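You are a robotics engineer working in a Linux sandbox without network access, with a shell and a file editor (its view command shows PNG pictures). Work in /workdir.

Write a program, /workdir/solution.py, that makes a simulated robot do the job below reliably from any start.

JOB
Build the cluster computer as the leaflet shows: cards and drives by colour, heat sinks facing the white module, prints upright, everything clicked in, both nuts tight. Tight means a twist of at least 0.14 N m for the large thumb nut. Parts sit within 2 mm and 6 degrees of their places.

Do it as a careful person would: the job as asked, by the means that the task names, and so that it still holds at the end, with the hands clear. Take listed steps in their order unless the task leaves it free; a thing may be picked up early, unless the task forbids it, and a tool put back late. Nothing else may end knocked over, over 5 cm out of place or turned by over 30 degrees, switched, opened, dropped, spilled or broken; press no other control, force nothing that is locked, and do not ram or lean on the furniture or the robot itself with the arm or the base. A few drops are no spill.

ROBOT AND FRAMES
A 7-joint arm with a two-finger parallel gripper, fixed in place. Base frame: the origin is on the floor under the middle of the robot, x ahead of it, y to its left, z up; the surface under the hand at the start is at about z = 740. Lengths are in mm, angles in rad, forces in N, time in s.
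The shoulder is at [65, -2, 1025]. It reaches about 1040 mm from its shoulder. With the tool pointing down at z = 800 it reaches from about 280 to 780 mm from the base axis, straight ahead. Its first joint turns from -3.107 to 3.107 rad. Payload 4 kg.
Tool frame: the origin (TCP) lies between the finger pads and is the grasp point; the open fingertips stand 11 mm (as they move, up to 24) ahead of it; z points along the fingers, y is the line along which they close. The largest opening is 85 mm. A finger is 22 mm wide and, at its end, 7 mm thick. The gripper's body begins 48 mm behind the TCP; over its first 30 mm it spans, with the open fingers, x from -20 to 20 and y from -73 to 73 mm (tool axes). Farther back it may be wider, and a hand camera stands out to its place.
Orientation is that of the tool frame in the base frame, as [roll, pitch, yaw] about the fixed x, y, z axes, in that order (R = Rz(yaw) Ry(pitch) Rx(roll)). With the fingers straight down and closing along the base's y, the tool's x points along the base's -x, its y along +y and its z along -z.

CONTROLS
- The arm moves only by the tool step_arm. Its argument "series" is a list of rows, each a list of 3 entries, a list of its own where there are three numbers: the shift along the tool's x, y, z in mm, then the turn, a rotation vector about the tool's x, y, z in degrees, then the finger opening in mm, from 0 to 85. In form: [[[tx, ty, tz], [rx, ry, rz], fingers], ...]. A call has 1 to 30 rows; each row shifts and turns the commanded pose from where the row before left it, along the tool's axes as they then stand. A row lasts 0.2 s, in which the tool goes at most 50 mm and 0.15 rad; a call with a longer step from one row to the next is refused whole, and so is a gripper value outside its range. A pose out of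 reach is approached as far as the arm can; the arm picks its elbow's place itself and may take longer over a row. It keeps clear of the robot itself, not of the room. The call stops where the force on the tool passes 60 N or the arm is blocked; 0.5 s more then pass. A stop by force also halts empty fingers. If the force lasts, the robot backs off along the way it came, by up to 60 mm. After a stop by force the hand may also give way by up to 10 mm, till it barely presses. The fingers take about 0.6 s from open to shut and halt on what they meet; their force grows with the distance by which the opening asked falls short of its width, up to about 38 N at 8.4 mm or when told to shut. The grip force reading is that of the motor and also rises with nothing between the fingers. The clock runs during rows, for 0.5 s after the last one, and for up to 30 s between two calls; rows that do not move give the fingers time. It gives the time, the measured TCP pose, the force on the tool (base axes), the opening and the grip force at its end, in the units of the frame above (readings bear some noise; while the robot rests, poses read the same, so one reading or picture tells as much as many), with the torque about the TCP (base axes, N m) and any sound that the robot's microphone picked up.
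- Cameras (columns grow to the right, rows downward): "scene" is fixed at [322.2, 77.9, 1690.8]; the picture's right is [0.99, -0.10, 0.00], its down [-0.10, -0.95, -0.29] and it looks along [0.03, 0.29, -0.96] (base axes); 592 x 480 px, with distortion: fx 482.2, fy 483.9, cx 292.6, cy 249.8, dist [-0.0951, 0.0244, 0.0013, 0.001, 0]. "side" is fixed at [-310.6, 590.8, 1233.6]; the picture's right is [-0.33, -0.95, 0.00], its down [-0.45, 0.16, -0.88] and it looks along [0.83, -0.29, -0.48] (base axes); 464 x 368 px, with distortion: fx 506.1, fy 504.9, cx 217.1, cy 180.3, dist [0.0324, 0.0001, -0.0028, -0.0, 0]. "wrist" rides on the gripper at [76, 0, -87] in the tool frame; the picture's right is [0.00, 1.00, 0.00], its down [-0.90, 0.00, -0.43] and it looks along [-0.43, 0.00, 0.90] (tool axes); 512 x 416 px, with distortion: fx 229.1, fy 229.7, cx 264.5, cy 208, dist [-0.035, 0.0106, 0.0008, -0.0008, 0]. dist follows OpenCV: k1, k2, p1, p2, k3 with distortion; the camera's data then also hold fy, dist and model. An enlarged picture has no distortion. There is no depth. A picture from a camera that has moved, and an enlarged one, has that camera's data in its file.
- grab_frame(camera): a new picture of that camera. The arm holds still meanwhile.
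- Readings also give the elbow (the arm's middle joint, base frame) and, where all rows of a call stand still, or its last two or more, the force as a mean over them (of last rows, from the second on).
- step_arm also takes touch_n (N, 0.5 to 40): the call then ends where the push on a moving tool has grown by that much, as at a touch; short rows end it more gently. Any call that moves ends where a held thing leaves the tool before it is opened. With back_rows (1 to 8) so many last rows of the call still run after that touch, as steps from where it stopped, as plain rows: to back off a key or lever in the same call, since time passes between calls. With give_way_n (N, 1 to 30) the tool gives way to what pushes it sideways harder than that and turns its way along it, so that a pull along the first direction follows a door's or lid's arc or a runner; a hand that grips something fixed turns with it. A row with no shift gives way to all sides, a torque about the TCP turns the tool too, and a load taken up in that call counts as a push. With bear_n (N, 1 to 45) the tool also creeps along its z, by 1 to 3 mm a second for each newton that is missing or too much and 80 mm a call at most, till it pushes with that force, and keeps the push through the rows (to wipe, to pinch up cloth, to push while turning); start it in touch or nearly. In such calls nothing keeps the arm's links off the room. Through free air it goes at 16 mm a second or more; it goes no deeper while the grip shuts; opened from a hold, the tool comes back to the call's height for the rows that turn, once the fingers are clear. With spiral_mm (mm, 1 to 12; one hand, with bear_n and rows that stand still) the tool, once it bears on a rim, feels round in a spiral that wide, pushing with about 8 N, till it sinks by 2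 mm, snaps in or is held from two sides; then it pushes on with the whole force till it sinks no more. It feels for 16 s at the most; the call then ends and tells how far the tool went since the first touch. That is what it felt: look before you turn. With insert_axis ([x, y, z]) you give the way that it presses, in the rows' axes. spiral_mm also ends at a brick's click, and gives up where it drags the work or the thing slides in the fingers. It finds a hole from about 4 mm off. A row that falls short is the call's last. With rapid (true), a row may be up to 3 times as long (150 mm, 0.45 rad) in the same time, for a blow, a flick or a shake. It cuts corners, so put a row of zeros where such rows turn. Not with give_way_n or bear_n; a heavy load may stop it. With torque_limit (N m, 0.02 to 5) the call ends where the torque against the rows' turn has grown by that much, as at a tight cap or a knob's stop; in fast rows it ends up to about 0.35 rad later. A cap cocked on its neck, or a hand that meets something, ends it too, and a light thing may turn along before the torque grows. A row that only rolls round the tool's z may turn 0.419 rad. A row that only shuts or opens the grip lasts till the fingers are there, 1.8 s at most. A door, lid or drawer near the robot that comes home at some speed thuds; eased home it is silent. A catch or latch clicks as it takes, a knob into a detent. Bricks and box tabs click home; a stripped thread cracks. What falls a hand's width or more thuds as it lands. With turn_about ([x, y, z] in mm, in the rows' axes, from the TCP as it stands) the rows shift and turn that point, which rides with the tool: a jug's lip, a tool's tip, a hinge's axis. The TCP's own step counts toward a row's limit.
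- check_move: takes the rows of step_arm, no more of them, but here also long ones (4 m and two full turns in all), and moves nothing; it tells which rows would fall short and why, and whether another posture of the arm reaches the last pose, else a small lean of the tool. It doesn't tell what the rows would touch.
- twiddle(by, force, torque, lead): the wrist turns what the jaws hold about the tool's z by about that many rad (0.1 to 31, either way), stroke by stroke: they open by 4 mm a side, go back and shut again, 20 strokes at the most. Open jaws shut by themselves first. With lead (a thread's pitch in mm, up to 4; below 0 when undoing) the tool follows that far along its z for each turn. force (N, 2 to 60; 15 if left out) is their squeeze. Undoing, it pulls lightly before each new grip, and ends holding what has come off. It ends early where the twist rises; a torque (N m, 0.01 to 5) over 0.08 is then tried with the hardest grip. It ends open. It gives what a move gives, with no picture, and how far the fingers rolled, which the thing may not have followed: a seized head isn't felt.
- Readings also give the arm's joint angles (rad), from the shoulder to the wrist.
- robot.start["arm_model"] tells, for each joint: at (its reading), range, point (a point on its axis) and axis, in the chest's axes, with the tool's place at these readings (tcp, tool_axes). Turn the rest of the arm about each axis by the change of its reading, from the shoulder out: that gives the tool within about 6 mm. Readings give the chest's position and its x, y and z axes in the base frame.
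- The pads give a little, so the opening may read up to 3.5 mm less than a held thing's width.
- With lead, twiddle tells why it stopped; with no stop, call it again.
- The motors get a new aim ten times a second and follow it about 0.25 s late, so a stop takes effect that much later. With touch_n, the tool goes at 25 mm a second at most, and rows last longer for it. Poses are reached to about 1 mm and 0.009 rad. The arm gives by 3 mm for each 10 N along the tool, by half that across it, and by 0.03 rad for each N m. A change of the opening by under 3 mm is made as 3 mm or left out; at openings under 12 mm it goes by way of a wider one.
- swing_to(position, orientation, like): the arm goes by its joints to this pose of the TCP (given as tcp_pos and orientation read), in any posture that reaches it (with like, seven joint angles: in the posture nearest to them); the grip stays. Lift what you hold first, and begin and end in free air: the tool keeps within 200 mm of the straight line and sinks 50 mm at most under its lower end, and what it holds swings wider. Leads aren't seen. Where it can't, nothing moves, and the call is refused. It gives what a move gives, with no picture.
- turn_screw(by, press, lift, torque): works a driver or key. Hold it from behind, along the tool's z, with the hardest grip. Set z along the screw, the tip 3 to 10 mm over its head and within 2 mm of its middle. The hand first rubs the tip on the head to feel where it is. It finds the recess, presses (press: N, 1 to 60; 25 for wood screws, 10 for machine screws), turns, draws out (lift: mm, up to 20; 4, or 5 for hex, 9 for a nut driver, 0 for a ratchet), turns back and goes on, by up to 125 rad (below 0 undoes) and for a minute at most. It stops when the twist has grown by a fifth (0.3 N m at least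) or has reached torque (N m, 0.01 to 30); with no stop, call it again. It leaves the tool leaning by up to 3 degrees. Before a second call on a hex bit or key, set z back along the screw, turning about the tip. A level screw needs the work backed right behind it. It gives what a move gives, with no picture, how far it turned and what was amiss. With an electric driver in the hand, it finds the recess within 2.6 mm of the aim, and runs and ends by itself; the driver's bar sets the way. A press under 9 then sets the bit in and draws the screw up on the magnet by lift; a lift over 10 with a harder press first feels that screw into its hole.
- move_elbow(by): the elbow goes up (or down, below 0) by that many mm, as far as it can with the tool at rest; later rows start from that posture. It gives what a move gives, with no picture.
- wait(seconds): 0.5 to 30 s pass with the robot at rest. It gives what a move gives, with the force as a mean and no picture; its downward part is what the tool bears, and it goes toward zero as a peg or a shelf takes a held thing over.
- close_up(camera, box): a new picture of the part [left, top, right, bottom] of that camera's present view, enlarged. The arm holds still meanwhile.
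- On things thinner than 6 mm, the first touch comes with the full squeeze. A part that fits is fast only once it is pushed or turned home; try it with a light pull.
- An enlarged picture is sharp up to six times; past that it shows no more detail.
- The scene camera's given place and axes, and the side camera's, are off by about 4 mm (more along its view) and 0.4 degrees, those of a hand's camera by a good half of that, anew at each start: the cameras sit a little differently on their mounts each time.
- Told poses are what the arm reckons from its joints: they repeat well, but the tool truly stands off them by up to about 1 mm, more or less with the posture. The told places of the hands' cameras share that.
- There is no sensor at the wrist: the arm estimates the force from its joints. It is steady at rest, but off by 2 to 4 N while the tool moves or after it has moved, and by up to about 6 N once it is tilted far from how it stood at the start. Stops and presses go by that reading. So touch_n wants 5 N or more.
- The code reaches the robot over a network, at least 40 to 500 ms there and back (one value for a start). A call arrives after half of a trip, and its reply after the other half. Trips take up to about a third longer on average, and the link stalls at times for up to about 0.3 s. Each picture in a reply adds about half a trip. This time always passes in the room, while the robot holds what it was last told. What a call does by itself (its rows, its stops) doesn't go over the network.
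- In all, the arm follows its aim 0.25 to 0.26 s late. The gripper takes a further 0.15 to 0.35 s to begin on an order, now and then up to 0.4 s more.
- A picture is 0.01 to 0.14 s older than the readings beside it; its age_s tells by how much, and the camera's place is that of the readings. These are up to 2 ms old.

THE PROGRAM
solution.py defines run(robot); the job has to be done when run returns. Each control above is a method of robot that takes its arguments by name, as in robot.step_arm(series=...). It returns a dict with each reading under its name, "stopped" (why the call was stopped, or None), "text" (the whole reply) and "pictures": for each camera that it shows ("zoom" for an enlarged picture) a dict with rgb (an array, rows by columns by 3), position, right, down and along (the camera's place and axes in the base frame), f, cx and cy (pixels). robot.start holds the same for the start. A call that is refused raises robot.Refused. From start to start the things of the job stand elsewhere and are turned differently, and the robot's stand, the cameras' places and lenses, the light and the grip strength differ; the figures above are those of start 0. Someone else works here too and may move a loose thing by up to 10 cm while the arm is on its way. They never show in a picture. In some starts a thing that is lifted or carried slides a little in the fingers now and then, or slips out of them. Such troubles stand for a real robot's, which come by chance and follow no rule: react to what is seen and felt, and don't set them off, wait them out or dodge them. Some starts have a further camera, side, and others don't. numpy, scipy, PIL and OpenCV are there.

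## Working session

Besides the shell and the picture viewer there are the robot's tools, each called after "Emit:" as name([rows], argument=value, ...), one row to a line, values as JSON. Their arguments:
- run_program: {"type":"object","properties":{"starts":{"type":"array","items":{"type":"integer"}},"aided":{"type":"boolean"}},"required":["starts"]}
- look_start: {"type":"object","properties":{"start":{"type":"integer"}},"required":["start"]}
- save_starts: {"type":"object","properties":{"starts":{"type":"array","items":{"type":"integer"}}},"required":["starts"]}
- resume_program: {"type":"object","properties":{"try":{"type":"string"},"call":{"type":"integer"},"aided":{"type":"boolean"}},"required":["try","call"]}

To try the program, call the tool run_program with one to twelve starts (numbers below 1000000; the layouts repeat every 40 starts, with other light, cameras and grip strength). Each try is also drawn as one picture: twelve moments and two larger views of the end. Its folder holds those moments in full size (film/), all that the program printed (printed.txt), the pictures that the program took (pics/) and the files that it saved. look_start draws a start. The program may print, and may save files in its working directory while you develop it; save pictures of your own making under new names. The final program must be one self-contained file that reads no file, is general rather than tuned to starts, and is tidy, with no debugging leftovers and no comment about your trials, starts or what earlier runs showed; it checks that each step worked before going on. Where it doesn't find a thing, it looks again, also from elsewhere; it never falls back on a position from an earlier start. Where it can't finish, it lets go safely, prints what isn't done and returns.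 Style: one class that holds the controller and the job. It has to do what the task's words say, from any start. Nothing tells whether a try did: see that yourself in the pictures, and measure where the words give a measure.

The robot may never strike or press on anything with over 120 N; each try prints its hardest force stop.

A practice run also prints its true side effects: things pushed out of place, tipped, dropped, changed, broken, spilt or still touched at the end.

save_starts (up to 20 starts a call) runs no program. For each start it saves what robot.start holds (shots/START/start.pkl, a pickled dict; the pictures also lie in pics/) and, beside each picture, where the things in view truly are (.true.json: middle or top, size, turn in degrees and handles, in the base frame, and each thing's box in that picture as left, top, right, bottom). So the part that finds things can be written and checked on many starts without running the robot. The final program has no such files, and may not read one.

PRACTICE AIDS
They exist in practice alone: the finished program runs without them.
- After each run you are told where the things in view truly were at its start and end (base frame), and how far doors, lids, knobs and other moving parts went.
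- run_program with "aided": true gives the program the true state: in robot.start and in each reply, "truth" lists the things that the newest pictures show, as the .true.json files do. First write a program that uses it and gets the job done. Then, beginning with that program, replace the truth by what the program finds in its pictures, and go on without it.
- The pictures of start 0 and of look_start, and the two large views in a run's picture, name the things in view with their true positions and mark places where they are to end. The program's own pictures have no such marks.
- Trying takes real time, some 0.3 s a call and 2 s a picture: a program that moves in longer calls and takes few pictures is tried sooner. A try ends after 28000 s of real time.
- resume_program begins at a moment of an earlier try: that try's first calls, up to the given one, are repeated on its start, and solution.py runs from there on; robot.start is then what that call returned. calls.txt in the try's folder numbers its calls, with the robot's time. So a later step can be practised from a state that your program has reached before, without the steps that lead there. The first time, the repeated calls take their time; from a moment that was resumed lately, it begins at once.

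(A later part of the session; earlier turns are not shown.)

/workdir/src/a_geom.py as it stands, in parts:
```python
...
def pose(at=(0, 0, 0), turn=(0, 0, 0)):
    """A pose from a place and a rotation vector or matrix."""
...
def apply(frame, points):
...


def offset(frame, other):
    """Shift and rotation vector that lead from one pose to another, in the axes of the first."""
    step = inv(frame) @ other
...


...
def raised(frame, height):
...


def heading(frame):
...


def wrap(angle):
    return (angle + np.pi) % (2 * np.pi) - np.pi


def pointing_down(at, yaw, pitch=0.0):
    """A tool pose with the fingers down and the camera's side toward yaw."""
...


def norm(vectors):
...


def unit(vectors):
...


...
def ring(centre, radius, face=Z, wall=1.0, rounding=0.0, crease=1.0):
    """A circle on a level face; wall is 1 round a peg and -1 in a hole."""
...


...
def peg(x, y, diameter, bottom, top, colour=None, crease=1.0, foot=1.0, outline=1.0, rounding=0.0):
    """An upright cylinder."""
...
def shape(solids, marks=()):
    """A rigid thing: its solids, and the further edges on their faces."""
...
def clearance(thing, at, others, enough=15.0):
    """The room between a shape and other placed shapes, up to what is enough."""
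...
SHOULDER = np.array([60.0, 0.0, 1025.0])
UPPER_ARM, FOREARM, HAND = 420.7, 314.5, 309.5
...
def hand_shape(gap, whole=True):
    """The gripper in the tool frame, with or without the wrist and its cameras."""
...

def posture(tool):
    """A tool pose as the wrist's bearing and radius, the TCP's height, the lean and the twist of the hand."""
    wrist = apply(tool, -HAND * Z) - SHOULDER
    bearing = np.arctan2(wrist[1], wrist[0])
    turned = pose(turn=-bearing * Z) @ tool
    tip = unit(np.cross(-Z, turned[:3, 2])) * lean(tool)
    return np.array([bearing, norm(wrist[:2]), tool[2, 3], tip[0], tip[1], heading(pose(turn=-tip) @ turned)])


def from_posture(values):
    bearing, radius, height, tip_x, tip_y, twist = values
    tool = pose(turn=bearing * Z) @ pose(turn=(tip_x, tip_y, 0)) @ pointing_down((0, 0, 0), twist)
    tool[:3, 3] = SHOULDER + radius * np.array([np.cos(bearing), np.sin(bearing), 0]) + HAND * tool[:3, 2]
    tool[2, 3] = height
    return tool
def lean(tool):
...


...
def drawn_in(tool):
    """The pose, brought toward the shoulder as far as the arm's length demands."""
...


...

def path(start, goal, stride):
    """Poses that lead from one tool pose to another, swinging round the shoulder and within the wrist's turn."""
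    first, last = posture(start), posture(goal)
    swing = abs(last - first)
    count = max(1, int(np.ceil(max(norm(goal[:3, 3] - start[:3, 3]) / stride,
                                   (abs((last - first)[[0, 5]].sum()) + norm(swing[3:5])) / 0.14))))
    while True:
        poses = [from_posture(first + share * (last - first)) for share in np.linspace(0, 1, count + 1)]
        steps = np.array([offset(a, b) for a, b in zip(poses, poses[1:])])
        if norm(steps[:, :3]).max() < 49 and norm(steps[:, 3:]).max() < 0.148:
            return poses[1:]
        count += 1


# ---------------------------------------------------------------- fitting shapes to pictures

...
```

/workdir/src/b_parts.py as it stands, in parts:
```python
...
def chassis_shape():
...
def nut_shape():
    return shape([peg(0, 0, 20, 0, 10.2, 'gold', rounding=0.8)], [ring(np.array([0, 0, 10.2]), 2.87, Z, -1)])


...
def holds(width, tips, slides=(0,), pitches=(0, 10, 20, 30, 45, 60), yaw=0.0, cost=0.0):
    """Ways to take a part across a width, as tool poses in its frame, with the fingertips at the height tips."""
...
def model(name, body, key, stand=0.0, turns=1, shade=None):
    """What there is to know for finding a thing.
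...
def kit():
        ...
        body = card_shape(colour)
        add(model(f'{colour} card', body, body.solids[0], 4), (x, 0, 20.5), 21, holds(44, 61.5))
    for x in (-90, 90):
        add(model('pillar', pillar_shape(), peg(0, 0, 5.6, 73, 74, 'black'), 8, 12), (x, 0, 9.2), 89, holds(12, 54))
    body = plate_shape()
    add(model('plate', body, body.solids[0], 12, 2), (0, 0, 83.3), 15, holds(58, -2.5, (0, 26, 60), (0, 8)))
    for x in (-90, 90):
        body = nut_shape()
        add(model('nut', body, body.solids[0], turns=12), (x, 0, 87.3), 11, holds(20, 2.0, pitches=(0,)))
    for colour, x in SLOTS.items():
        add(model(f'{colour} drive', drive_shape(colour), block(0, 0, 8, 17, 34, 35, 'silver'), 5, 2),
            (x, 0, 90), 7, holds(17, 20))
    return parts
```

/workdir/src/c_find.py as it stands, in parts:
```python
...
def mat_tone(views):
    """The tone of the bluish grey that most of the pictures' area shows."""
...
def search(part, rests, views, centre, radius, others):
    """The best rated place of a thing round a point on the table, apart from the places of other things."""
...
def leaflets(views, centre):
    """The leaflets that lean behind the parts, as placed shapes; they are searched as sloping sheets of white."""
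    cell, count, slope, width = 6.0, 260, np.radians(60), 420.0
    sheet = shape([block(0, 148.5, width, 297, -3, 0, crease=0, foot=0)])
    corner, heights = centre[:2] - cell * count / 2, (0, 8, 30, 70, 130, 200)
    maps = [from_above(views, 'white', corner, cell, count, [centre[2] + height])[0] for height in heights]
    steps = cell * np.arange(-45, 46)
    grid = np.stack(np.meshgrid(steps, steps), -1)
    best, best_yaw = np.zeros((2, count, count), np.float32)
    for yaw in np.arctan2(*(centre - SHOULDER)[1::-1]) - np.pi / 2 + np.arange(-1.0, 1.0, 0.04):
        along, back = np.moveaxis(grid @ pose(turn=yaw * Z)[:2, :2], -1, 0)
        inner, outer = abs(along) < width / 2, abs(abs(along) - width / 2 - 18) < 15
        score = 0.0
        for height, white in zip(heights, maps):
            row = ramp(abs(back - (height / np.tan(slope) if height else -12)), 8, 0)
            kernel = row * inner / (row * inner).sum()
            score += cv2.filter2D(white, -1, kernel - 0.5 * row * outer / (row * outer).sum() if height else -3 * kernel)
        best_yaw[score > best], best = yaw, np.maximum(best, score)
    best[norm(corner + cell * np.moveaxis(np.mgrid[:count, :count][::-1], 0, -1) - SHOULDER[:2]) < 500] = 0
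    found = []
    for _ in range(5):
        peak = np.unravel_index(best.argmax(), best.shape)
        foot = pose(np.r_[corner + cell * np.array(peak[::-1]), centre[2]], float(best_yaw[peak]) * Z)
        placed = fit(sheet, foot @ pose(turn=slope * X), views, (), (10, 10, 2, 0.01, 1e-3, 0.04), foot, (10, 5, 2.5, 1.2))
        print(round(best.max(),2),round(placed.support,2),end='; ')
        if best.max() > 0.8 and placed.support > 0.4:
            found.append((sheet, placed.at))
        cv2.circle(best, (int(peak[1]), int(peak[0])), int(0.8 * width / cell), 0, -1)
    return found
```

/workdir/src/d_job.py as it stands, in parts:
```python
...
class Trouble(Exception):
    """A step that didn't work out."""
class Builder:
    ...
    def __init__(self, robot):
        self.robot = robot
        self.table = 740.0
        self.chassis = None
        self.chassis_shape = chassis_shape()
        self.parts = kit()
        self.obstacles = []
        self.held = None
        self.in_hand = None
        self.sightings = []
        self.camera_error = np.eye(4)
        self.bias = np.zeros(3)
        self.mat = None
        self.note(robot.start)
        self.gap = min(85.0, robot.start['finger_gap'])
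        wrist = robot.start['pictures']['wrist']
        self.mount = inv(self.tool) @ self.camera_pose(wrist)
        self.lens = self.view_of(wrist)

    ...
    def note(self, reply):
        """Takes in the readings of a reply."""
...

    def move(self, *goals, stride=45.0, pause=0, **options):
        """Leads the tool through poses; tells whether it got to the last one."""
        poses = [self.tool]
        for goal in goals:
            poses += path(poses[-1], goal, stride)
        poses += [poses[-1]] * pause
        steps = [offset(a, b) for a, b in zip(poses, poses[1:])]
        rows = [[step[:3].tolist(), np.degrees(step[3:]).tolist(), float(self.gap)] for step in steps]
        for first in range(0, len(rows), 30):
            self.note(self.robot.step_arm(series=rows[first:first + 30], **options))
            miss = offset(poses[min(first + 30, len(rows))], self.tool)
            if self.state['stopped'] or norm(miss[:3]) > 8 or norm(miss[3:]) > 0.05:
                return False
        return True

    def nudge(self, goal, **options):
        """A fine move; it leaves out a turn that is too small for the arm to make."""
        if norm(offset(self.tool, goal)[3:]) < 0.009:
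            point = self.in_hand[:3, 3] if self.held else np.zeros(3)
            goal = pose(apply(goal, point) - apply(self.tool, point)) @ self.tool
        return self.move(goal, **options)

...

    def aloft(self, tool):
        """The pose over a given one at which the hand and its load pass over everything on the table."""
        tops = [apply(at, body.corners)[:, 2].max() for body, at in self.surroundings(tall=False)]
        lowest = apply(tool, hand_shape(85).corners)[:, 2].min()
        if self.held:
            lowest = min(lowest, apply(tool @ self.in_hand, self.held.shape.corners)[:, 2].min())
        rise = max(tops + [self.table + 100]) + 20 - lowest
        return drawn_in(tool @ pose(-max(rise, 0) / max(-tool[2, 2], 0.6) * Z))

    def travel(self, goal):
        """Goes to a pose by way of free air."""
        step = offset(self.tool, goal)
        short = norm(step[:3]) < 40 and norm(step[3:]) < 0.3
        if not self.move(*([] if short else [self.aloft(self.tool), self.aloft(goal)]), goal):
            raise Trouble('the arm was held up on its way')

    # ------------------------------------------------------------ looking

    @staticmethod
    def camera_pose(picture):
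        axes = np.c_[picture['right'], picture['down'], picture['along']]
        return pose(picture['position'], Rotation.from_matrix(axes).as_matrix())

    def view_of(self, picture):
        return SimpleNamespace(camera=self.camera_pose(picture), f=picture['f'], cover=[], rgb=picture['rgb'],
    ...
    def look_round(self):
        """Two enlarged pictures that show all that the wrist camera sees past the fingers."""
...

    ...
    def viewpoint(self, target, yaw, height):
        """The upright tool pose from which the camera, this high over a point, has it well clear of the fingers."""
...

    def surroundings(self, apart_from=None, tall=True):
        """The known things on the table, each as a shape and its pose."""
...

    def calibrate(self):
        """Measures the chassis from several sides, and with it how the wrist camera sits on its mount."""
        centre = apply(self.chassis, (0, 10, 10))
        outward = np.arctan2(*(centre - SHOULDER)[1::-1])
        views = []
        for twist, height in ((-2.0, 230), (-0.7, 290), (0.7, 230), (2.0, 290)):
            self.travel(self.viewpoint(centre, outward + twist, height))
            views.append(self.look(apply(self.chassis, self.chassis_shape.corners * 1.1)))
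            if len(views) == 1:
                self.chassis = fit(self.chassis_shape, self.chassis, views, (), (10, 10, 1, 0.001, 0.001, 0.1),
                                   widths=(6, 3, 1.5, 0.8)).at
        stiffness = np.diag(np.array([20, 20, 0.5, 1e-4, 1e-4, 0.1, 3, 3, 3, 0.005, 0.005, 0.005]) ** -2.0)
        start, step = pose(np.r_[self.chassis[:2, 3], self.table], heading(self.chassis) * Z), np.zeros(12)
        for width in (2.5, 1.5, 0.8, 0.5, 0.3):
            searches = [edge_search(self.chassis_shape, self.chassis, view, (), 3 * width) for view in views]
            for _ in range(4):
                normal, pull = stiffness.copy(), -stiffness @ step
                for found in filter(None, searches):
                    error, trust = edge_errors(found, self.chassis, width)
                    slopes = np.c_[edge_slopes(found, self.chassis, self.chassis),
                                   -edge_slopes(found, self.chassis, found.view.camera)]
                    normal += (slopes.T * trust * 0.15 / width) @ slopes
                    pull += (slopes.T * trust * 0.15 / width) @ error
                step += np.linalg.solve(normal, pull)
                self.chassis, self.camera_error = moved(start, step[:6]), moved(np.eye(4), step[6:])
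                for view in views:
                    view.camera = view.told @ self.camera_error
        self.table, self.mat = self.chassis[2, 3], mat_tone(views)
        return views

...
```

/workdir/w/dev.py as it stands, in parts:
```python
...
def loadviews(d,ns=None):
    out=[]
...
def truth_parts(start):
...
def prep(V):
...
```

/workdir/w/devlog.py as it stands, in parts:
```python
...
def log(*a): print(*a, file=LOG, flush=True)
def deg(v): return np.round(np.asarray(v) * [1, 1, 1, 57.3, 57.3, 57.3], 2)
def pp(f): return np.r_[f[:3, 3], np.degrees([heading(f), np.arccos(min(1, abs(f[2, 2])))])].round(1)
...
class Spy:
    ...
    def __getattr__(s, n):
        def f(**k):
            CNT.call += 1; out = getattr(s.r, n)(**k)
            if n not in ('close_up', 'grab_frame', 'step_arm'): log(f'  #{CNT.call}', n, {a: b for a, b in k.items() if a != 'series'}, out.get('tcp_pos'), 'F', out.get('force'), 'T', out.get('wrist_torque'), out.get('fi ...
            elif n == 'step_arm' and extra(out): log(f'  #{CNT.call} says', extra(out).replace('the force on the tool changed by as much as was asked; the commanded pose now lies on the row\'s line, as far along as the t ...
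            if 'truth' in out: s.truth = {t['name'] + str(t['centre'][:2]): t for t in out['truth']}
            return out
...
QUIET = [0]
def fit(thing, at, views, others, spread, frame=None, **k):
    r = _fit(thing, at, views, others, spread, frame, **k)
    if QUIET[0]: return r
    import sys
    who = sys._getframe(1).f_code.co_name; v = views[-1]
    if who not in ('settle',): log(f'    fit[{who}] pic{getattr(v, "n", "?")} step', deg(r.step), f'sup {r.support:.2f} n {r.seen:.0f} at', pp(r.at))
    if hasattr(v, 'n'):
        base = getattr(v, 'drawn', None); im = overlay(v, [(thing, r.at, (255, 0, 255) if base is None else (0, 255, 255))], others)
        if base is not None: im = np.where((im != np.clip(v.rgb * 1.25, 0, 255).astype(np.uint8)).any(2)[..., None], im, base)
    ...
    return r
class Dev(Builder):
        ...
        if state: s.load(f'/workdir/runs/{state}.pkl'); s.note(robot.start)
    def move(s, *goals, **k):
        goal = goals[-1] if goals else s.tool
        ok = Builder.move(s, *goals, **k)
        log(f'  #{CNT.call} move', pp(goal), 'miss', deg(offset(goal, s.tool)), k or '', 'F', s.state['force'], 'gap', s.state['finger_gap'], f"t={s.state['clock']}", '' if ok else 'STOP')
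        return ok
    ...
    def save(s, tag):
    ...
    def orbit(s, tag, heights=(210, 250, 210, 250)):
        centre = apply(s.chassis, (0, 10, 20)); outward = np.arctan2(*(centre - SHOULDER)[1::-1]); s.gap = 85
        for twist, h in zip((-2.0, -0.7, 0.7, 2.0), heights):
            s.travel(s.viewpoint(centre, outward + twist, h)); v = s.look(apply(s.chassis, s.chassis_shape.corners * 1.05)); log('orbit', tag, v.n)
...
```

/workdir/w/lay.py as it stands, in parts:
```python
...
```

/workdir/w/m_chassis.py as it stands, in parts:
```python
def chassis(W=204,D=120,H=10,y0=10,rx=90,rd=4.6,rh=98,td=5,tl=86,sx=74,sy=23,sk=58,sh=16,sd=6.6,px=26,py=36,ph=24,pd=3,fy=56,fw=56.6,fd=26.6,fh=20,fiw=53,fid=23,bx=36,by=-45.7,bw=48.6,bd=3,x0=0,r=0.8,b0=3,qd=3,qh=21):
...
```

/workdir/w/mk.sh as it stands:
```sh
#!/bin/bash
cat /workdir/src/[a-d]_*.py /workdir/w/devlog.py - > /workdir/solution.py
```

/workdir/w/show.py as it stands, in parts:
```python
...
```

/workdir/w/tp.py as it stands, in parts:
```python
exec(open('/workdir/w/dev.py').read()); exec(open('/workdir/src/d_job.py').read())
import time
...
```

View /workdir/w/m2.png

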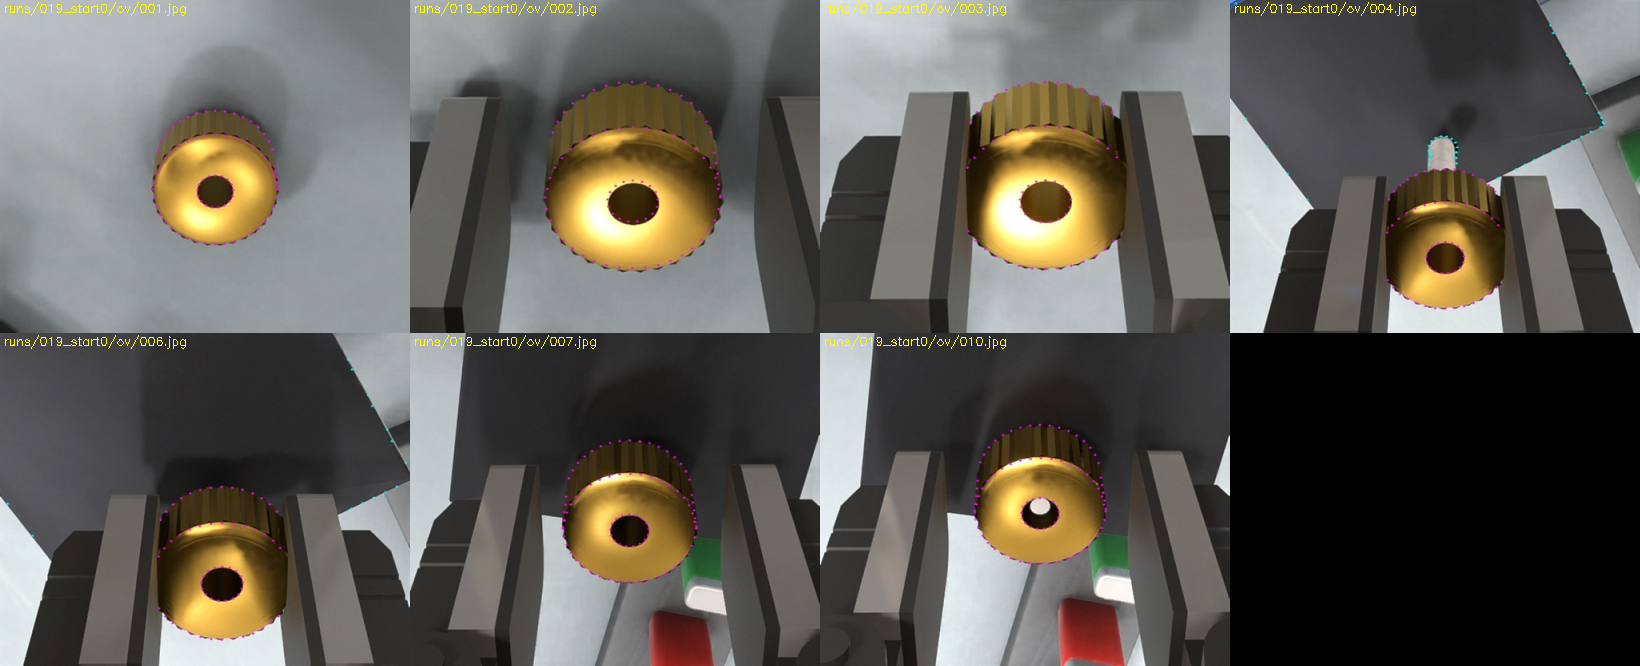

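View /workdir/w/m.png

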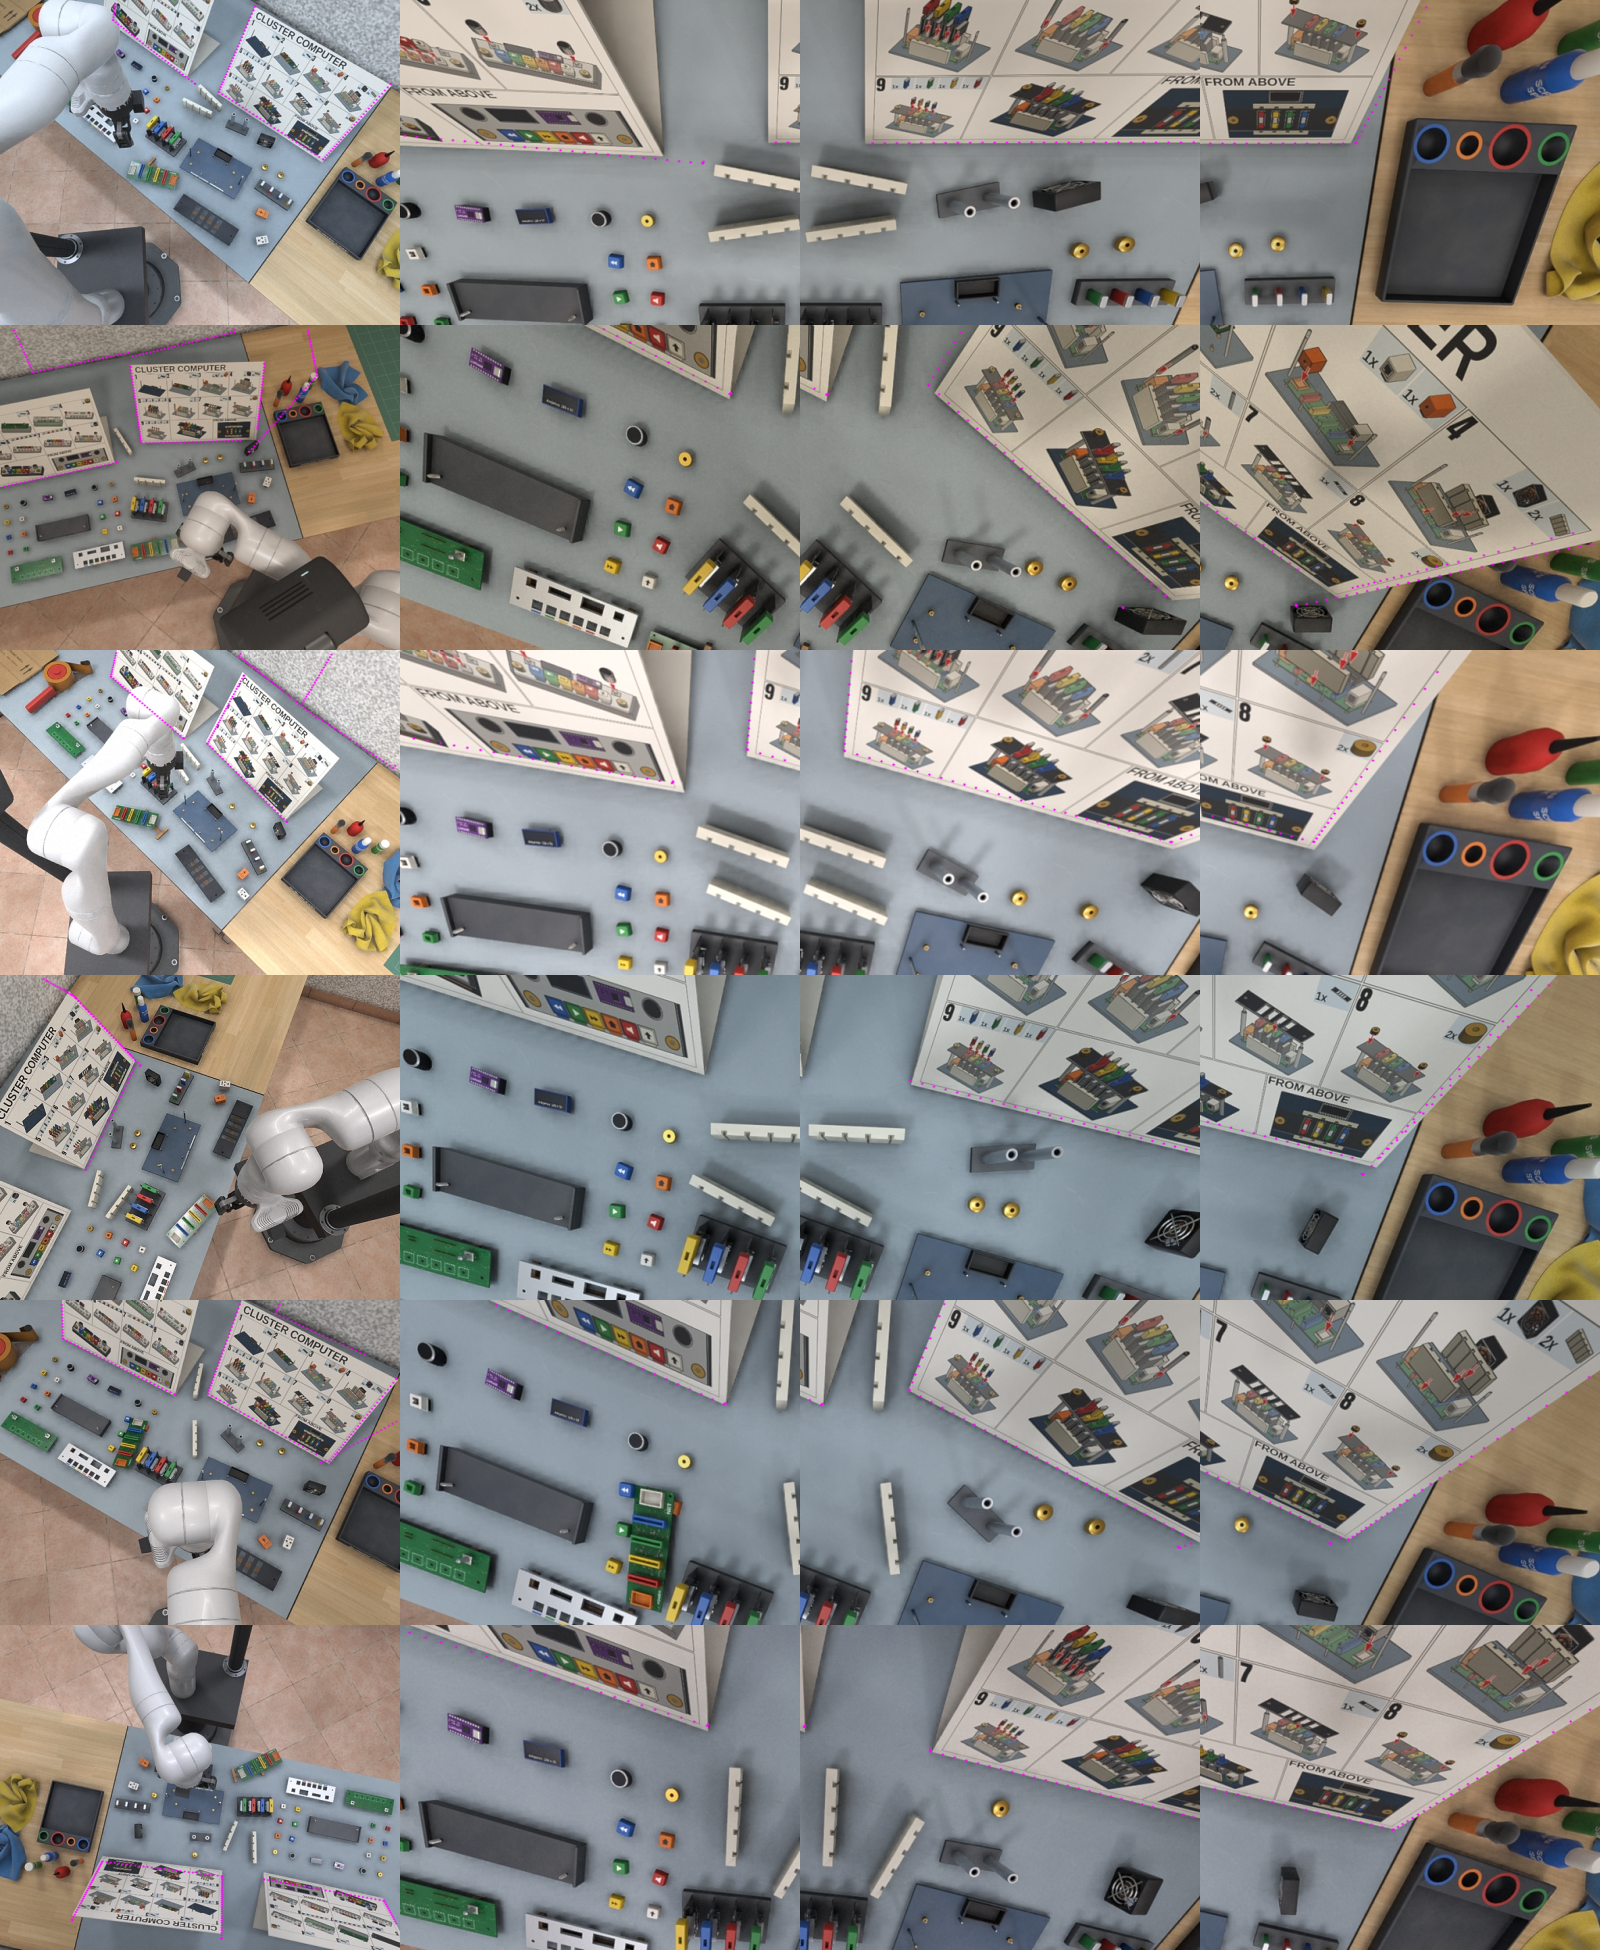

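```bash
cd /workdir; cp -r src w/src_v1; python3 - <<'E'
s=open('src/a_geom.py').read()
old=s[s.index("def path(start, goal, stride):"):s.index("# ---------------------------------------------------------------- fitting shapes")]
new='''def path(start, goal, stride, twist=0.0):
    """Poses that lead from one tool pose to another, swinging round the shoulder and within the wrist's turn.

    twist tells roughly how the wrist is wound at the start.
    """
    first, last = posture(start), posture(goal)
    first[5] = twist + wrap(first[5] - twist)
    swing = abs(last - first)
    count = max(1, int(np.ceil(max(norm(goal[:3, 3] - start[:3, 3]) / stride,
                                   (abs((last - first)[[0, 5]].sum()) + norm(swing[3:5])) / 0.14))))
    while True:
        poses = [from_posture(first + share * (last - first)) for share in np.linspace(0, 1, count + 1)]
        steps = np.array([offset(a, b) for a, b in zip(poses, poses[1:])])
        if norm(steps[:, :3]).max() < 49 and norm(steps[:, 3:]).max() < 0.148:
            return poses[1:]
        count += 1


'''
s=s.replace(old,new)
s=s.replace('''def wrap(angle):''','''def bearing(point):
    """The direction in which a point lies from the shoulder."""
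    return np.arctan2(point[1] - SHOULDER[1], point[0] - SHOULDER[0])


def wrap(angle):''') if False else s
s=s.replace('''def posture(tool):
    """A tool pose as the wrist's bearing and radius, the TCP's height, the lean and the twist of the hand."""
    wrist = apply(tool, -HAND * Z) - SHOULDER
    bearing = np.arctan2(wrist[1], wrist[0])
    turned = pose(turn=-bearing * Z) @ tool
    tip = unit(np.cross(-Z, turned[:3, 2])) * lean(tool)
    return np.array([bearing, norm(wrist[:2]), tool[2, 3], tip[0], tip[1], heading(pose(turn=-tip) @ turned)])


def from_posture(values):
    bearing, radius, height, tip_x, tip_y, twist = values
    tool = pose(turn=bearing * Z) @ pose(turn=(tip_x, tip_y, 0)) @ pointing_down((0, 0, 0), twist)
    tool[:3, 3] = SHOULDER + radius * np.array([np.cos(bearing), np.sin(bearing), 0]) + HAND * tool[:3, 2]
''','''def bearing(point):
    """The direction in which a point lies from the shoulder."""
    return np.arctan2(point[1] - SHOULDER[1], point[0] - SHOULDER[0])


def posture(tool):
    """A tool pose as the wrist's bearing and radius, the TCP's height, the lean and the twist of the hand."""
    wrist = apply(tool, -HAND * Z)
    turned = pose(turn=-bearing(wrist) * Z) @ tool
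    tip = unit(np.cross(-Z, turned[:3, 2])) * lean(tool)
    return np.array([bearing(wrist), norm((wrist - SHOULDER)[:2]), tool[2, 3], tip[0], tip[1],
                     heading(pose(turn=-tip) @ turned)])


def from_posture(values):
    direction, radius, height, tip_x, tip_y, twist = values
    tool = pose(turn=direction * Z) @ pose(turn=(tip_x, tip_y, 0)) @ pointing_down((0, 0, 0), twist)
    tool[:3, 3] = apply(pose(SHOULDER, direction * Z), radius * X) + HAND * tool[:3, 2]
''')
open('src/a_geom.py','w').write(s)
s=open('src/b_parts.py').read()
s=s.replace("peg(0, 0, 20, 0, 10.2, 'gold', rounding=0.8)], [ring(np.array([0, 0, 10.2]), 2.87, Z, -1)]","peg(0, 0, 20, 1.7, 11.9, 'gold', rounding=0.8)], [ring(np.array([0, 0, 11.9]), 2.87, Z, -1)]")
s=s.replace("holds(20, 2.0, pitches=(0,))","holds(20, 2.5, pitches=(0,))").replace("(x, 0, 90), 7, holds(17, 20)","(x, 0, 89), 8, holds(17, 20)")
open('src/b_parts.py','w').write(s)
s=open('src/c_find.py').read()
s=s.replace("        print(round(best.max(),2),round(placed.support,2),end='; ')\n","")
open('src/c_find.py','w').write(s)

s=open('src/d_job.py').read()
a=s.index("    def move(self, *goals"); b=s.index("    def nudge(self")
s=s[:a]+'''    def follow(self, poses, **options):
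        """Leads the tool through closely spaced poses; tells whether it got to the last one."""
        poses = [self.tool] + poses
        steps = [offset(a, b) for a, b in zip(poses, poses[1:])]
        rows = [[step[:3].round(3).tolist(), np.degrees(step[3:]).round(3).tolist(), float(self.gap)] for step in steps]
        for first in range(0, len(rows), 30):
            self.note(self.robot.step_arm(series=rows[first:first + 30], **options))
            miss = offset(poses[min(first + 30, len(rows))], self.tool)
            if self.state['stopped'] or norm(miss[:3]) > 8 or norm(miss[3:]) > 0.05:
                return False
        return True

    def move(self, *goals, stride=45.0, pause=0, **options):
        """Moves the tool to one pose after the other, then rests for some rows."""
        poses = [self.tool]
        for goal in goals:
            twist = np.clip(self.state['joint angles'][6], -1, 1) if len(poses) == 1 else 0.0
            poses += path(poses[-1], goal, stride, twist)
        return self.follow(poses[1:] + [poses[-1]] * pause, **options)

'''+s[b:]
a=s.index("    def aloft(self"); b=s.index("    # ------------------------------------------------------------ looking")
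s=s[:a]+'''    def aloft(self, tool, extra=0.0):
        """The pose over a given one at which the hand and its load pass over all but the leaflets."""
        tops = [apply(at, body.corners)[:, 2].max() for body, at in self.surroundings(tall=False)]
        lowest = apply(tool, hand_shape(round(self.gap), False).corners)[:, 2].min()
        if self.held:
            lowest = min(lowest, apply(tool @ self.in_hand, self.held.shape.corners)[:, 2].min())
        return drawn_in(raised(tool, max(max(tops + [self.table + 100]) + 20 + extra - lowest, 0)))

    def travel(self, goal):
        """Goes to a pose by way of free air."""
        step = offset(self.tool, goal)
        way = [goal]
        if norm(step[:3]) > 25 or norm(step[3:]) > 0.2:
            for extra in range(0, 200, 40):
                way = [self.aloft(self.tool, extra), self.aloft(goal, extra), goal]
                if all(self.room(tool, self.leaflets) > 14 for tool in path(way[0], way[1], 25)[:-1]):
                    break
        if not self.move(*way):
            raise Trouble('the arm was held up on its way')

    def room(self, tool, others):
        """How near the hand and its load come to other things at a pose."""
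        bodies = [(hand_shape(round(self.gap)), tool)] + ([(self.held.shape, tool @ self.in_hand)] if self.held else [])
        return min(clearance(body, at, others) for body, at in bodies)

    def swing(self, tool):
        """Goes to a pose in free air by the joints, so that the elbow ends up straight over the arm."""
        direction, *_, twist = posture(tool)
        try:
            self.note(self.robot.swing_to(position=tool[:3, 3].tolist(),
                                          orientation=Rotation.from_matrix(tool[:3, :3]).as_euler('xyz').tolist(),
                                          like=[direction, 0.4, 0.0, 1.4, 0.0, 1.3, twist]))
        except self.robot.Refused:
            self.travel(tool)

'''+s[b:]
s=s.replace("self.obstacles","self.leaflets")
s=s.replace("outward = np.arctan2(*(centre - SHOULDER)[1::-1])\n        views = []","outward = bearing(centre)\n        views = []")
a=s.index("    def calibrate(self")
s=s[:a]+'''    def find_chassis(self):
        """Looks for the chassis, first in the direction in which the scene camera looks."""
        scene = self.camera_pose(self.robot.start['pictures']['scene'])
        ahead = bearing(apply(scene, (self.table - scene[2, 3]) / scene[2, 2] * Z))
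        thing = model('chassis', self.chassis_shape, self.chassis_shape.solids[0])
        for turn, radius in ((0, 500), (-0.5, 560), (0.5, 560), (0, 380), (-1.1, 480), (1.1, 480), (0, 660)):
            spot = apply(pose(SHOULDER * (1, 1, 0), (ahead + turn) * Z), (radius, 0, self.table))
            self.swing(self.viewpoint(spot, ahead + turn, 420))
            views = self.look_round()
            for view in views:
                view.mat = mat_tone(views)
            found = search(thing, [np.eye(4)], views, spot, 400, ())
            if found.score > 0.45:
                self.chassis = found.at
                return
        raise Trouble('the chassis is nowhere to be seen')

    def survey(self, spots, height):
        """Pictures from over places round the chassis, each given as outward from it and to its left."""
        views = []
        for outward, left in spots:
            spot = apply(pose(self.chassis[:3, 3], bearing(self.chassis[:3, 3]) * Z), (outward, left, 0))
            self.travel(self.viewpoint(spot, bearing(spot), height))
            views += self.look_round()
        return views

'''+s[a:]
open('src/d_job.py','w').write(s)
E
sed -i 's/^    def move(s, \*goals, \*\*k):$/    def follow(s, poses, **k):/; s/        goal = goals\[-1\] if goals else s.tool/        goal = poses[-1]/; s/ok = Builder.move(s, \*goals, \*\*k)/ok = Builder.follow(s, poses, **k)/' w/devlog.py
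w/mk.sh <<'E'
def run(robot):
    b = Dev(robot); QUIET[0] = 1
    try:
        log(robot.start['joint angles'])
        b.gap = 85; b.find_chassis(); log('chassis', pp(b.chassis), b.state['joint angles'], 'pics', CNT.pic)
        b.calibrate(); log('calibrated', pp(b.chassis), deg(offset(np.eye(4), b.camera_error)), b.mat)
        b.survey(((-100, 160), (230, 160), (230, -160), (-100, -160)), 400); b.save('survey')
    except Exception: log(traceback.format_exc())
E
python3 -c "import ast;ast.parse(open('/workdir/solution.py').read())"
```

```text
(no output)
```

Emit:
run_program(starts=[40,168,181,182])

```text
start 40: the program ran to its end; ended at 8 s after 3 calls; force stops 0; side effects: none; picture: runs/020_start40/film.png
truly, at the start (base frame, mm): cluster chassis middle [410.0, 380.0, 789.0], turned -37.0 degrees; cream card guide middle [370.0, 590.0, 760.0], turned -34.0 degrees; cream card guide middle [417.0, 625.0, 760.0], turned -53.0 degrees; cooling fan middle [581.0, 449.0, 765.0], turned 153.0 degrees; silver pillar middle [480.0, 526.0, 785.0], turned -31.0 degrees; silver pillar middle [517.0, 504.0, 785.0], turned -31.0 degrees; black top plate middle [361.0, 217.0, 754.0], turned -39.0 degrees; green backplane middle [208.0, 372.0, 758.0], turned 160.0 degrees; orange power module middle [532.0, 217.0, 754.0], turned 60.0 degrees; white network module middle [518.0, 138.0, 754.0], turned 94.0 degrees; red compute card middle [268.0, 486.0, 782.0], turned -42.0 degrees; red flash drive middle [569.0, 284.0, 763.0], turned -42.0 degrees; yellow compute card middle [223.0, 527.0, 782.0], turned -42.0 degrees; yellow flash drive middle [617.0, 242.0, 763.0], turned -42.0 degrees; green compute card middle [290.0, 466.0,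 782.0], turned -42.0 degrees; green flash drive middle [545.0, 306.0, 763.0], turned -42.0 degrees
truly, at the end (base frame, mm): cluster chassis middle [410.0, 380.0, 789.0], turned -37.0 degrees; cream card guide middle [370.0, 590.0, 760.0], turned -34.0 degrees; cream card guide middle [417.0, 625.0, 760.0], turned -53.0 degrees; cooling fan middle [581.0, 449.0, 765.0], turned 153.0 degrees; silver pillar middle [480.0, 526.0, 785.0], turned -31.0 degrees; silver pillar middle [517.0, 504.0, 785.0], turned -31.0 degrees; black top plate middle [361.0, 217.0, 754.0], turned -39.0 degrees; green backplane middle [208.0, 372.0, 758.0], turned 160.0 degrees; orange power module middle [532.0, 217.0, 754.0], turned 60.0 degrees; white network module middle [518.0, 138.0, 754.0], turned 94.0 degrees; red compute card middle [268.0, 486.0, 782.0], turned -42.0 degrees; red flash drive middle [569.0, 284.0, 763.0], turned -42.0 degrees; yellow compute card middle [223.0, 527.0, 782.0], turned -42.0 degrees; yellow flash drive middle [617.0, 242.0, 763.0], turned -42.0 degrees; green compute card middle [290.0, 466.0, 782.0], turned -42.0 degrees; green flash drive middle [545.0, 306.0, 763.0], turned -42.0 degrees

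start 168: the program ran to its end; ended at 6 s after 3 calls; force stops 0; side effects: none; picture: runs/020_start168/film.png
truly, at the start (base frame, mm): cluster chassis middle [390.0, 345.0, 789.0], turned -45.0 degrees; cream card guide middle [286.0, 548.0, 760.0], turned -33.0 degrees; cream card guide middle [431.0, 547.0, 760.0], turned -48.0 degrees; cooling fan middle [598.0, 334.0, 765.0], turned -28.0 degrees; silver pillar middle [382.0, 534.0, 785.0], turned -41.0 degrees; silver pillar middle [415.0, 505.0, 785.0], turned -41.0 degrees; black top plate middle [381.0, 138.0, 754.0], turned -41.0 degrees; green backplane middle [213.0, 319.0, 758.0], turned 144.0 degrees; orange power module middle [470.0, 208.0, 754.0], turned -21.0 degrees; white network module middle [501.0, 163.0, 754.0], turned -52.0 degrees; red compute card middle [244.0, 472.0, 782.0], turned -40.0 degrees; red flash drive middle [542.0, 236.0, 763.0], turned -45.0 degrees; yellow compute card middle [198.0, 511.0, 782.0], turned -40.0 degrees; yellow flash drive middle [587.0, 191.0, 763.0], turned -45.0 degrees; green compute card middle [267.0, 453.0, 782.0], turned -40.0 degrees; green flash drive middle [519.0, 259.0, 763.0], turned -45.0 degrees
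truly, at the end (base frame, mm): cluster chassis middle [390.0, 345.0, 789.0], turned -45.0 degrees; cream card guide middle [286.0, 548.0, 760.0], turned -33.0 degrees; cream card guide middle [431.0, 547.0, 760.0], turned -48.0 degrees; cooling fan middle [598.0, 334.0, 765.0], turned -28.0 degrees; silver pillar middle [382.0, 534.0, 785.0], turned -41.0 degrees; silver pillar middle [415.0, 505.0, 785.0], turned -41.0 degrees; black top plate middle [381.0, 138.0, 754.0], turned -41.0 degrees; green backplane middle [213.0, 319.0, 758.0], turned 144.0 degrees; orange power module middle [470.0, 208.0, 754.0], turned -21.0 degrees; white network module middle [501.0, 163.0, 754.0], turned -52.0 degrees; red compute card middle [244.0, 472.0, 782.0], turned -40.0 degrees; red flash drive middle [542.0, 236.0, 763.0], turned -45.0 degrees; yellow compute card middle [198.0, 511.0, 782.0], turned -40.0 degrees; yellow flash drive middle [587.0, 191.0, 763.0], turned -45.0 degrees; green compute card middle [267.0, 453.0, 782.0], turned -40.0 degrees; green flash drive middle [519.0, 259.0, 763.0], turned -45.0 degrees

start 181: the program ran to its end; ended at 9 s after 3 calls; force stops 0; side effects: none; picture: runs/020_start181/film.png
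truly, at the start (base frame, mm): cluster chassis middle [546.0, 169.0, 789.0], turned -90.0 degrees; cream card guide middle [640.0, 354.0, 760.0], turned -82.0 degrees; cream card guide middle [765.0, 357.0, 760.0], turned 100.0 degrees; cooling fan middle [721.0, 71.0, 765.0], turned 146.0 degrees; silver pillar middle [660.0, 257.0, 785.0], turned -75.0 degrees; silver pillar middle [672.0, 215.0, 785.0], turned -75.0 degrees; black top plate middle [423.0, 35.0, 754.0], turned -99.0 degrees; green backplane middle [406.0, 351.0, 755.0], turned -97.0 degrees; orange power module middle [524.0, 13.0, 754.0], turned 22.0 degrees; white network module middle [517.0, -43.0, 754.0], turned -89.0 degrees; red compute card middle [556.0, 376.0, 782.0], turned -72.0 degrees; red flash drive middle [587.0, 3.0, 763.0], turned -87.0 degrees; yellow compute card middle [538.0, 433.0, 782.0], turned -72.0 degrees; yellow flash drive middle [590.0, -61.0, 763.0], turned -87.0 degrees; green compute card middle [566.0, 348.0, 782.0], turned -72.0 degrees; green flash drive middle [585.0, 35.0, 763.0], turned -87.0 degrees
truly, at the end (base frame, mm): cluster chassis middle [546.0, 169.0, 789.0], turned -90.0 degrees; cream card guide middle [640.0, 354.0, 760.0], turned -82.0 degrees; cream card guide middle [765.0, 357.0, 760.0], turned 100.0 degrees; cooling fan middle [721.0, 71.0, 765.0], turned 146.0 degrees; silver pillar middle [660.0, 257.0, 785.0], turned -75.0 degrees; silver pillar middle [672.0, 215.0, 785.0], turned -75.0 degrees; black top plate middle [423.0, 35.0, 754.0], turned -99.0 degrees; green backplane middle [406.0, 351.0, 755.0], turned -97.0 degrees; orange power module middle [524.0, 13.0, 754.0], turned 22.0 degrees; white network module middle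 [517.0, -43.0, 754.0], turned -89.0 degrees; red compute card middle [556.0, 376.0, 782.0], turned -72.0 degrees; red flash drive middle [587.0, 3.0, 763.0], turned -87.0 degrees; yellow compute card middle [538.0, 433.0, 782.0], turned -72.0 degrees; yellow flash drive middle [590.0, -61.0, 763.0], turned -87.0 degrees; green compute card middle [566.0, 348.0, 782.0], turned -72.0 degrees; green flash drive middle [585.0, 35.0, 763.0], turned -87.0 degrees

start 182: the program ran to its end; ended at 9 s after 3 calls; force stops 0; side effects: none; picture: runs/020_start182/film.png
truly, at the start (base frame, mm): cluster chassis middle [470.0, -32.0, 789.0], turned -90.0 degrees; cream card guide middle [637.0, 178.0, 760.0], turned 82.0 degrees; cream card guide middle [580.0, 216.0, 760.0], turned 66.0 degrees; cooling fan middle [627.0, -278.0, 765.0], turned -65.0 degrees; silver pillar middle [596.0, 58.0, 785.0], turned -92.0 degrees; silver pillar middle [595.0, 14.0, 785.0], turned -92.0 degrees; black top plate middle [327.0, -116.0, 754.0], turned -83.0 degrees; green backplane middle [351.0, 176.0, 756.0], turned -116.0 degrees; orange power module middle [421.0, -174.0, 754.0], turned -89.0 degrees; white network module middle [413.0, -227.0, 754.0], turned 54.0 degrees; red compute card middle [480.0, 161.0, 782.0], turned -109.0 degrees; red flash drive middle [541.0, -197.0, 763.0], turned -94.0 degrees; yellow compute card middle [499.0, 218.0, 782.0], turned -109.0 degrees; yellow flash drive middle [537.0, -261.0, 763.0], turned -94.0 degrees; green compute card middle [470.0, 132.0, 782.0], turned -109.0 degrees; green flash drive middle [543.0, -165.0, 763.0], turned -94.0 degrees
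truly, at the end (base frame, mm): cluster chassis middle [470.0, -32.0, 789.0], turned -90.0 degrees; cream card guide middle [637.0, 178.0, 760.0], turned 82.0 degrees; cream card guide middle [580.0, 216.0, 760.0], turned 66.0 degrees; cooling fan middle [627.0, -278.0, 765.0], turned -65.0 degrees; silver pillar middle [596.0, 58.0, 785.0], turned -92.0 degrees; silver pillar middle [595.0, 14.0, 785.0], turned -92.0 degrees; black top plate middle [327.0, -116.0, 754.0], turned -83.0 degrees; green backplane middle [351.0, 176.0, 756.0], turned -116.0 degrees; orange power module middle [421.0, -174.0, 754.0], turned -89.0 degrees; white network module middle [413.0, -227.0, 754.0], turned 54.0 degrees; red compute card middle [480.0, 161.0, 782.0], turned -109.0 degrees; red flash drive middle [541.0, -197.0, 763.0], turned -94.0 degrees; yellow compute card middle [499.0, 218.0, 782.0], turned -109.0 degrees; yellow flash drive middle [537.0, -261.0, 763.0], turned -94.0 degrees; green compute card middle [470.0, 132.0, 782.0], turned -109.0 degrees; green flash drive middle [543.0, -165.0, 763.0], turned -94.0 degrees
```

```bash
cd /workdir; for d in runs/020_*; do cut -c1-220 $d/log.txt | head -14; done | head -40
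```

```text
[1.674, 0.387, -0.012, 1.44, 0.005, 1.314, 1.456]
  #1 swing_to {'position': [330.0028019860531, 405.65970045921625, 1072.000233433627], 'orientation': [3.141592653589793, 0.0, 0.9823271154485713], 'like': [np.float64(0.9835398849600517), 0.4, 0.0, 1.4, 0.0, 1.3, np.flo
Traceback (most recent call last):
  File "solution.py", line 1271, in run
    b.gap = 85; b.find_chassis(); log('chassis', pp(b.chassis), b.state['joint angles'], 'pics', CNT.pic)
                ~~~~~~~~~~~~~~^^
  File "solution.py", line 945, in find_chassis
    found = search(thing, [np.eye(4)], views, spot, 400, ())
  File "solution.py", line 738, in search
    found = settle(part, guess @ pose(turn=slope * Y), shown, others, max(2.5, part.shape.radius / 25))
  File "solution.py", line 712, in settle
    found = fit(part.shape, at, views, others, (spread, spread, 0.6 + 30 * tilt, tilt, tilt, spin), frame,
TypeError: fit() takes from 5 to 6 positional arguments but 7 were given
[-0.435, 0.422, -1.108, 1.538, 0.38, 1.419, 2.443]
  #1 swing_to {'position': [522.778419514754, 149.73693381641598, 1072.1999538394173], 'orientation': [3.141592653589793, 0.0, 0.3127333866667956], 'like': [np.float64(0.3129295990242906), 0.4, 0.0, 1.4, 0.0, 1.3, np.flo
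Traceback (most recent call last):
  File "solution.py", line 1271, in run
    b.gap = 85; b.find_chassis(); log('chassis', pp(b.chassis), b.state['joint angles'], 'pics', CNT.pic)
                ~~~~~~~~~~~~~~^^
  File "solution.py", line 945, in find_chassis
    found = search(thing, [np.eye(4)], views, spot, 400, ())
  File "solution.py", line 738, in search
    found = settle(part, guess @ pose(turn=slope * Y), shown, others, max(2.5, part.shape.radius / 25))
  File "solution.py", line 712, in settle
    found = fit(part.shape, at, views, others, (spread, spread, 0.6 + 30 * tilt, tilt, tilt, spin), frame,
TypeError: fit() takes from 5 to 6 positional arguments but 7 were given
[0.564, 0.236, -0.11, 1.346, 0.023, 1.56, 2.468]
  #1 swing_to {'position': [547.6426307836329, 21.107871406970148, 1072.4010356399517], 'orientation': [3.141592653589793, 0.0, 0.04234555331182577], 'like': [np.float64(0.04325853000320745), 0.4, 0.0, 1.4, 0.0, 1.3, np.
Traceback (most recent call last):
  File "solution.py", line 1271, in run
    b.gap = 85; b.find_chassis(); log('chassis', pp(b.chassis), b.state['joint angles'], 'pics', CNT.pic)
                ~~~~~~~~~~~~~~^^
  File "solution.py", line 945, in find_chassis
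    found = search(thing, [np.eye(4)], views, spot, 400, ())
  File "solution.py", line 738, in search
    found = settle(part, guess @ pose(turn=slope * Y), shown, others, max(2.5, part.shape.radius / 25))
  File "solution.py", line 712, in settle
    found = fit(part.shape, at, views, others, (spread, spread, 0.6 + 30 * tilt, tilt, tilt, spin), frame,
```

```bash
cd /workdir; sed -i 's/^def fit(thing, at, views, others, spread, frame=None, \*\*k):/def fit(thing, at, views, others, spread, frame=None, *a, **k):/; s/r = _fit(thing, at, views, others, spread, frame, \*\*k)/r = _fit(thing, at, views, others, spread, frame, *a, **k)/' w/devlog.py
sed -i "s/{a: b for a, b in k.items() if a != 'series'}/{a: np.round(b, 2).tolist() for a, b in k.items() if a != 'series'}/" w/devlog.py
cat > w/tc.py <<'E'
exec(open('/workdir/w/dev.py').read())
import time
for d in sys.argv[1:]:
    s=int(d.split('start')[1]); V=loadviews(d,range(1,3)); prep(V); ch,_=truth_parts(s); body=chassis_shape(); t0=time.time()
    spot=np.r_[V[0].camera[:2,3],740]
    r=search(model('chassis',body,body.solids[0]),[np.eye(4)],V,spot,400,())
    print(d,r.score,r.at is not None and (r.support,r.match,offset(ch,r.at)*[1,1,1,57,57,57]),time.time()-t0)
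E
python3 w/tc.py 020_start{40,168,181,182}; tail -8 solution.py > /tmp/run.py; tail -7 /tmp/run.py | head -1; sed -n '/^def run/,$p' /tmp/run.py | w/mk.sh; tail -8 solution.py
```

```text
020_start40 0.7287128178747745 (np.float64(0.7287128178747745), np.float64(0.9999999999999998), array([ 1.86, -0.94,  2.66, -0.05,  0.27, -0.12])) 0.3122403621673584
020_start168 0.7304017910888918 (np.float64(0.7304017910888918), np.float64(0.9438504873676288), array([-0.45, -0.47,  1.06, -0.13, -0.01,  0.12])) 0.18401408195495605
020_start181 0.7162301305710533 (np.float64(0.7162301305710533), np.float64(0.9993653003205429), array([ 0.35,  3.28,  3.01, -0.23,  0.01,  0.43])) 0.35180211067199707
020_start182 0.7437687128143483 (np.float64(0.7437687128143483), np.float64(0.8633582736020751), array([-4.26,  4.24,  2.31,  0.07,  0.09,  0.05])) 0.2215440273284912
    b = Dev(robot); QUIET[0] = 1
def run(robot):
    b = Dev(robot); QUIET[0] = 1
    try:
        log(robot.start['joint angles'])
        b.gap = 85; b.find_chassis(); log('chassis', pp(b.chassis), b.state['joint angles'], 'pics', CNT.pic)
        b.calibrate(); log('calibrated', pp(b.chassis), deg(offset(np.eye(4), b.camera_error)), b.mat)
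        b.survey(((-100, 160), (230, 160), (230, -160), (-100, -160)), 400); b.save('survey')
    except Exception: log(traceback.format_exc())
```

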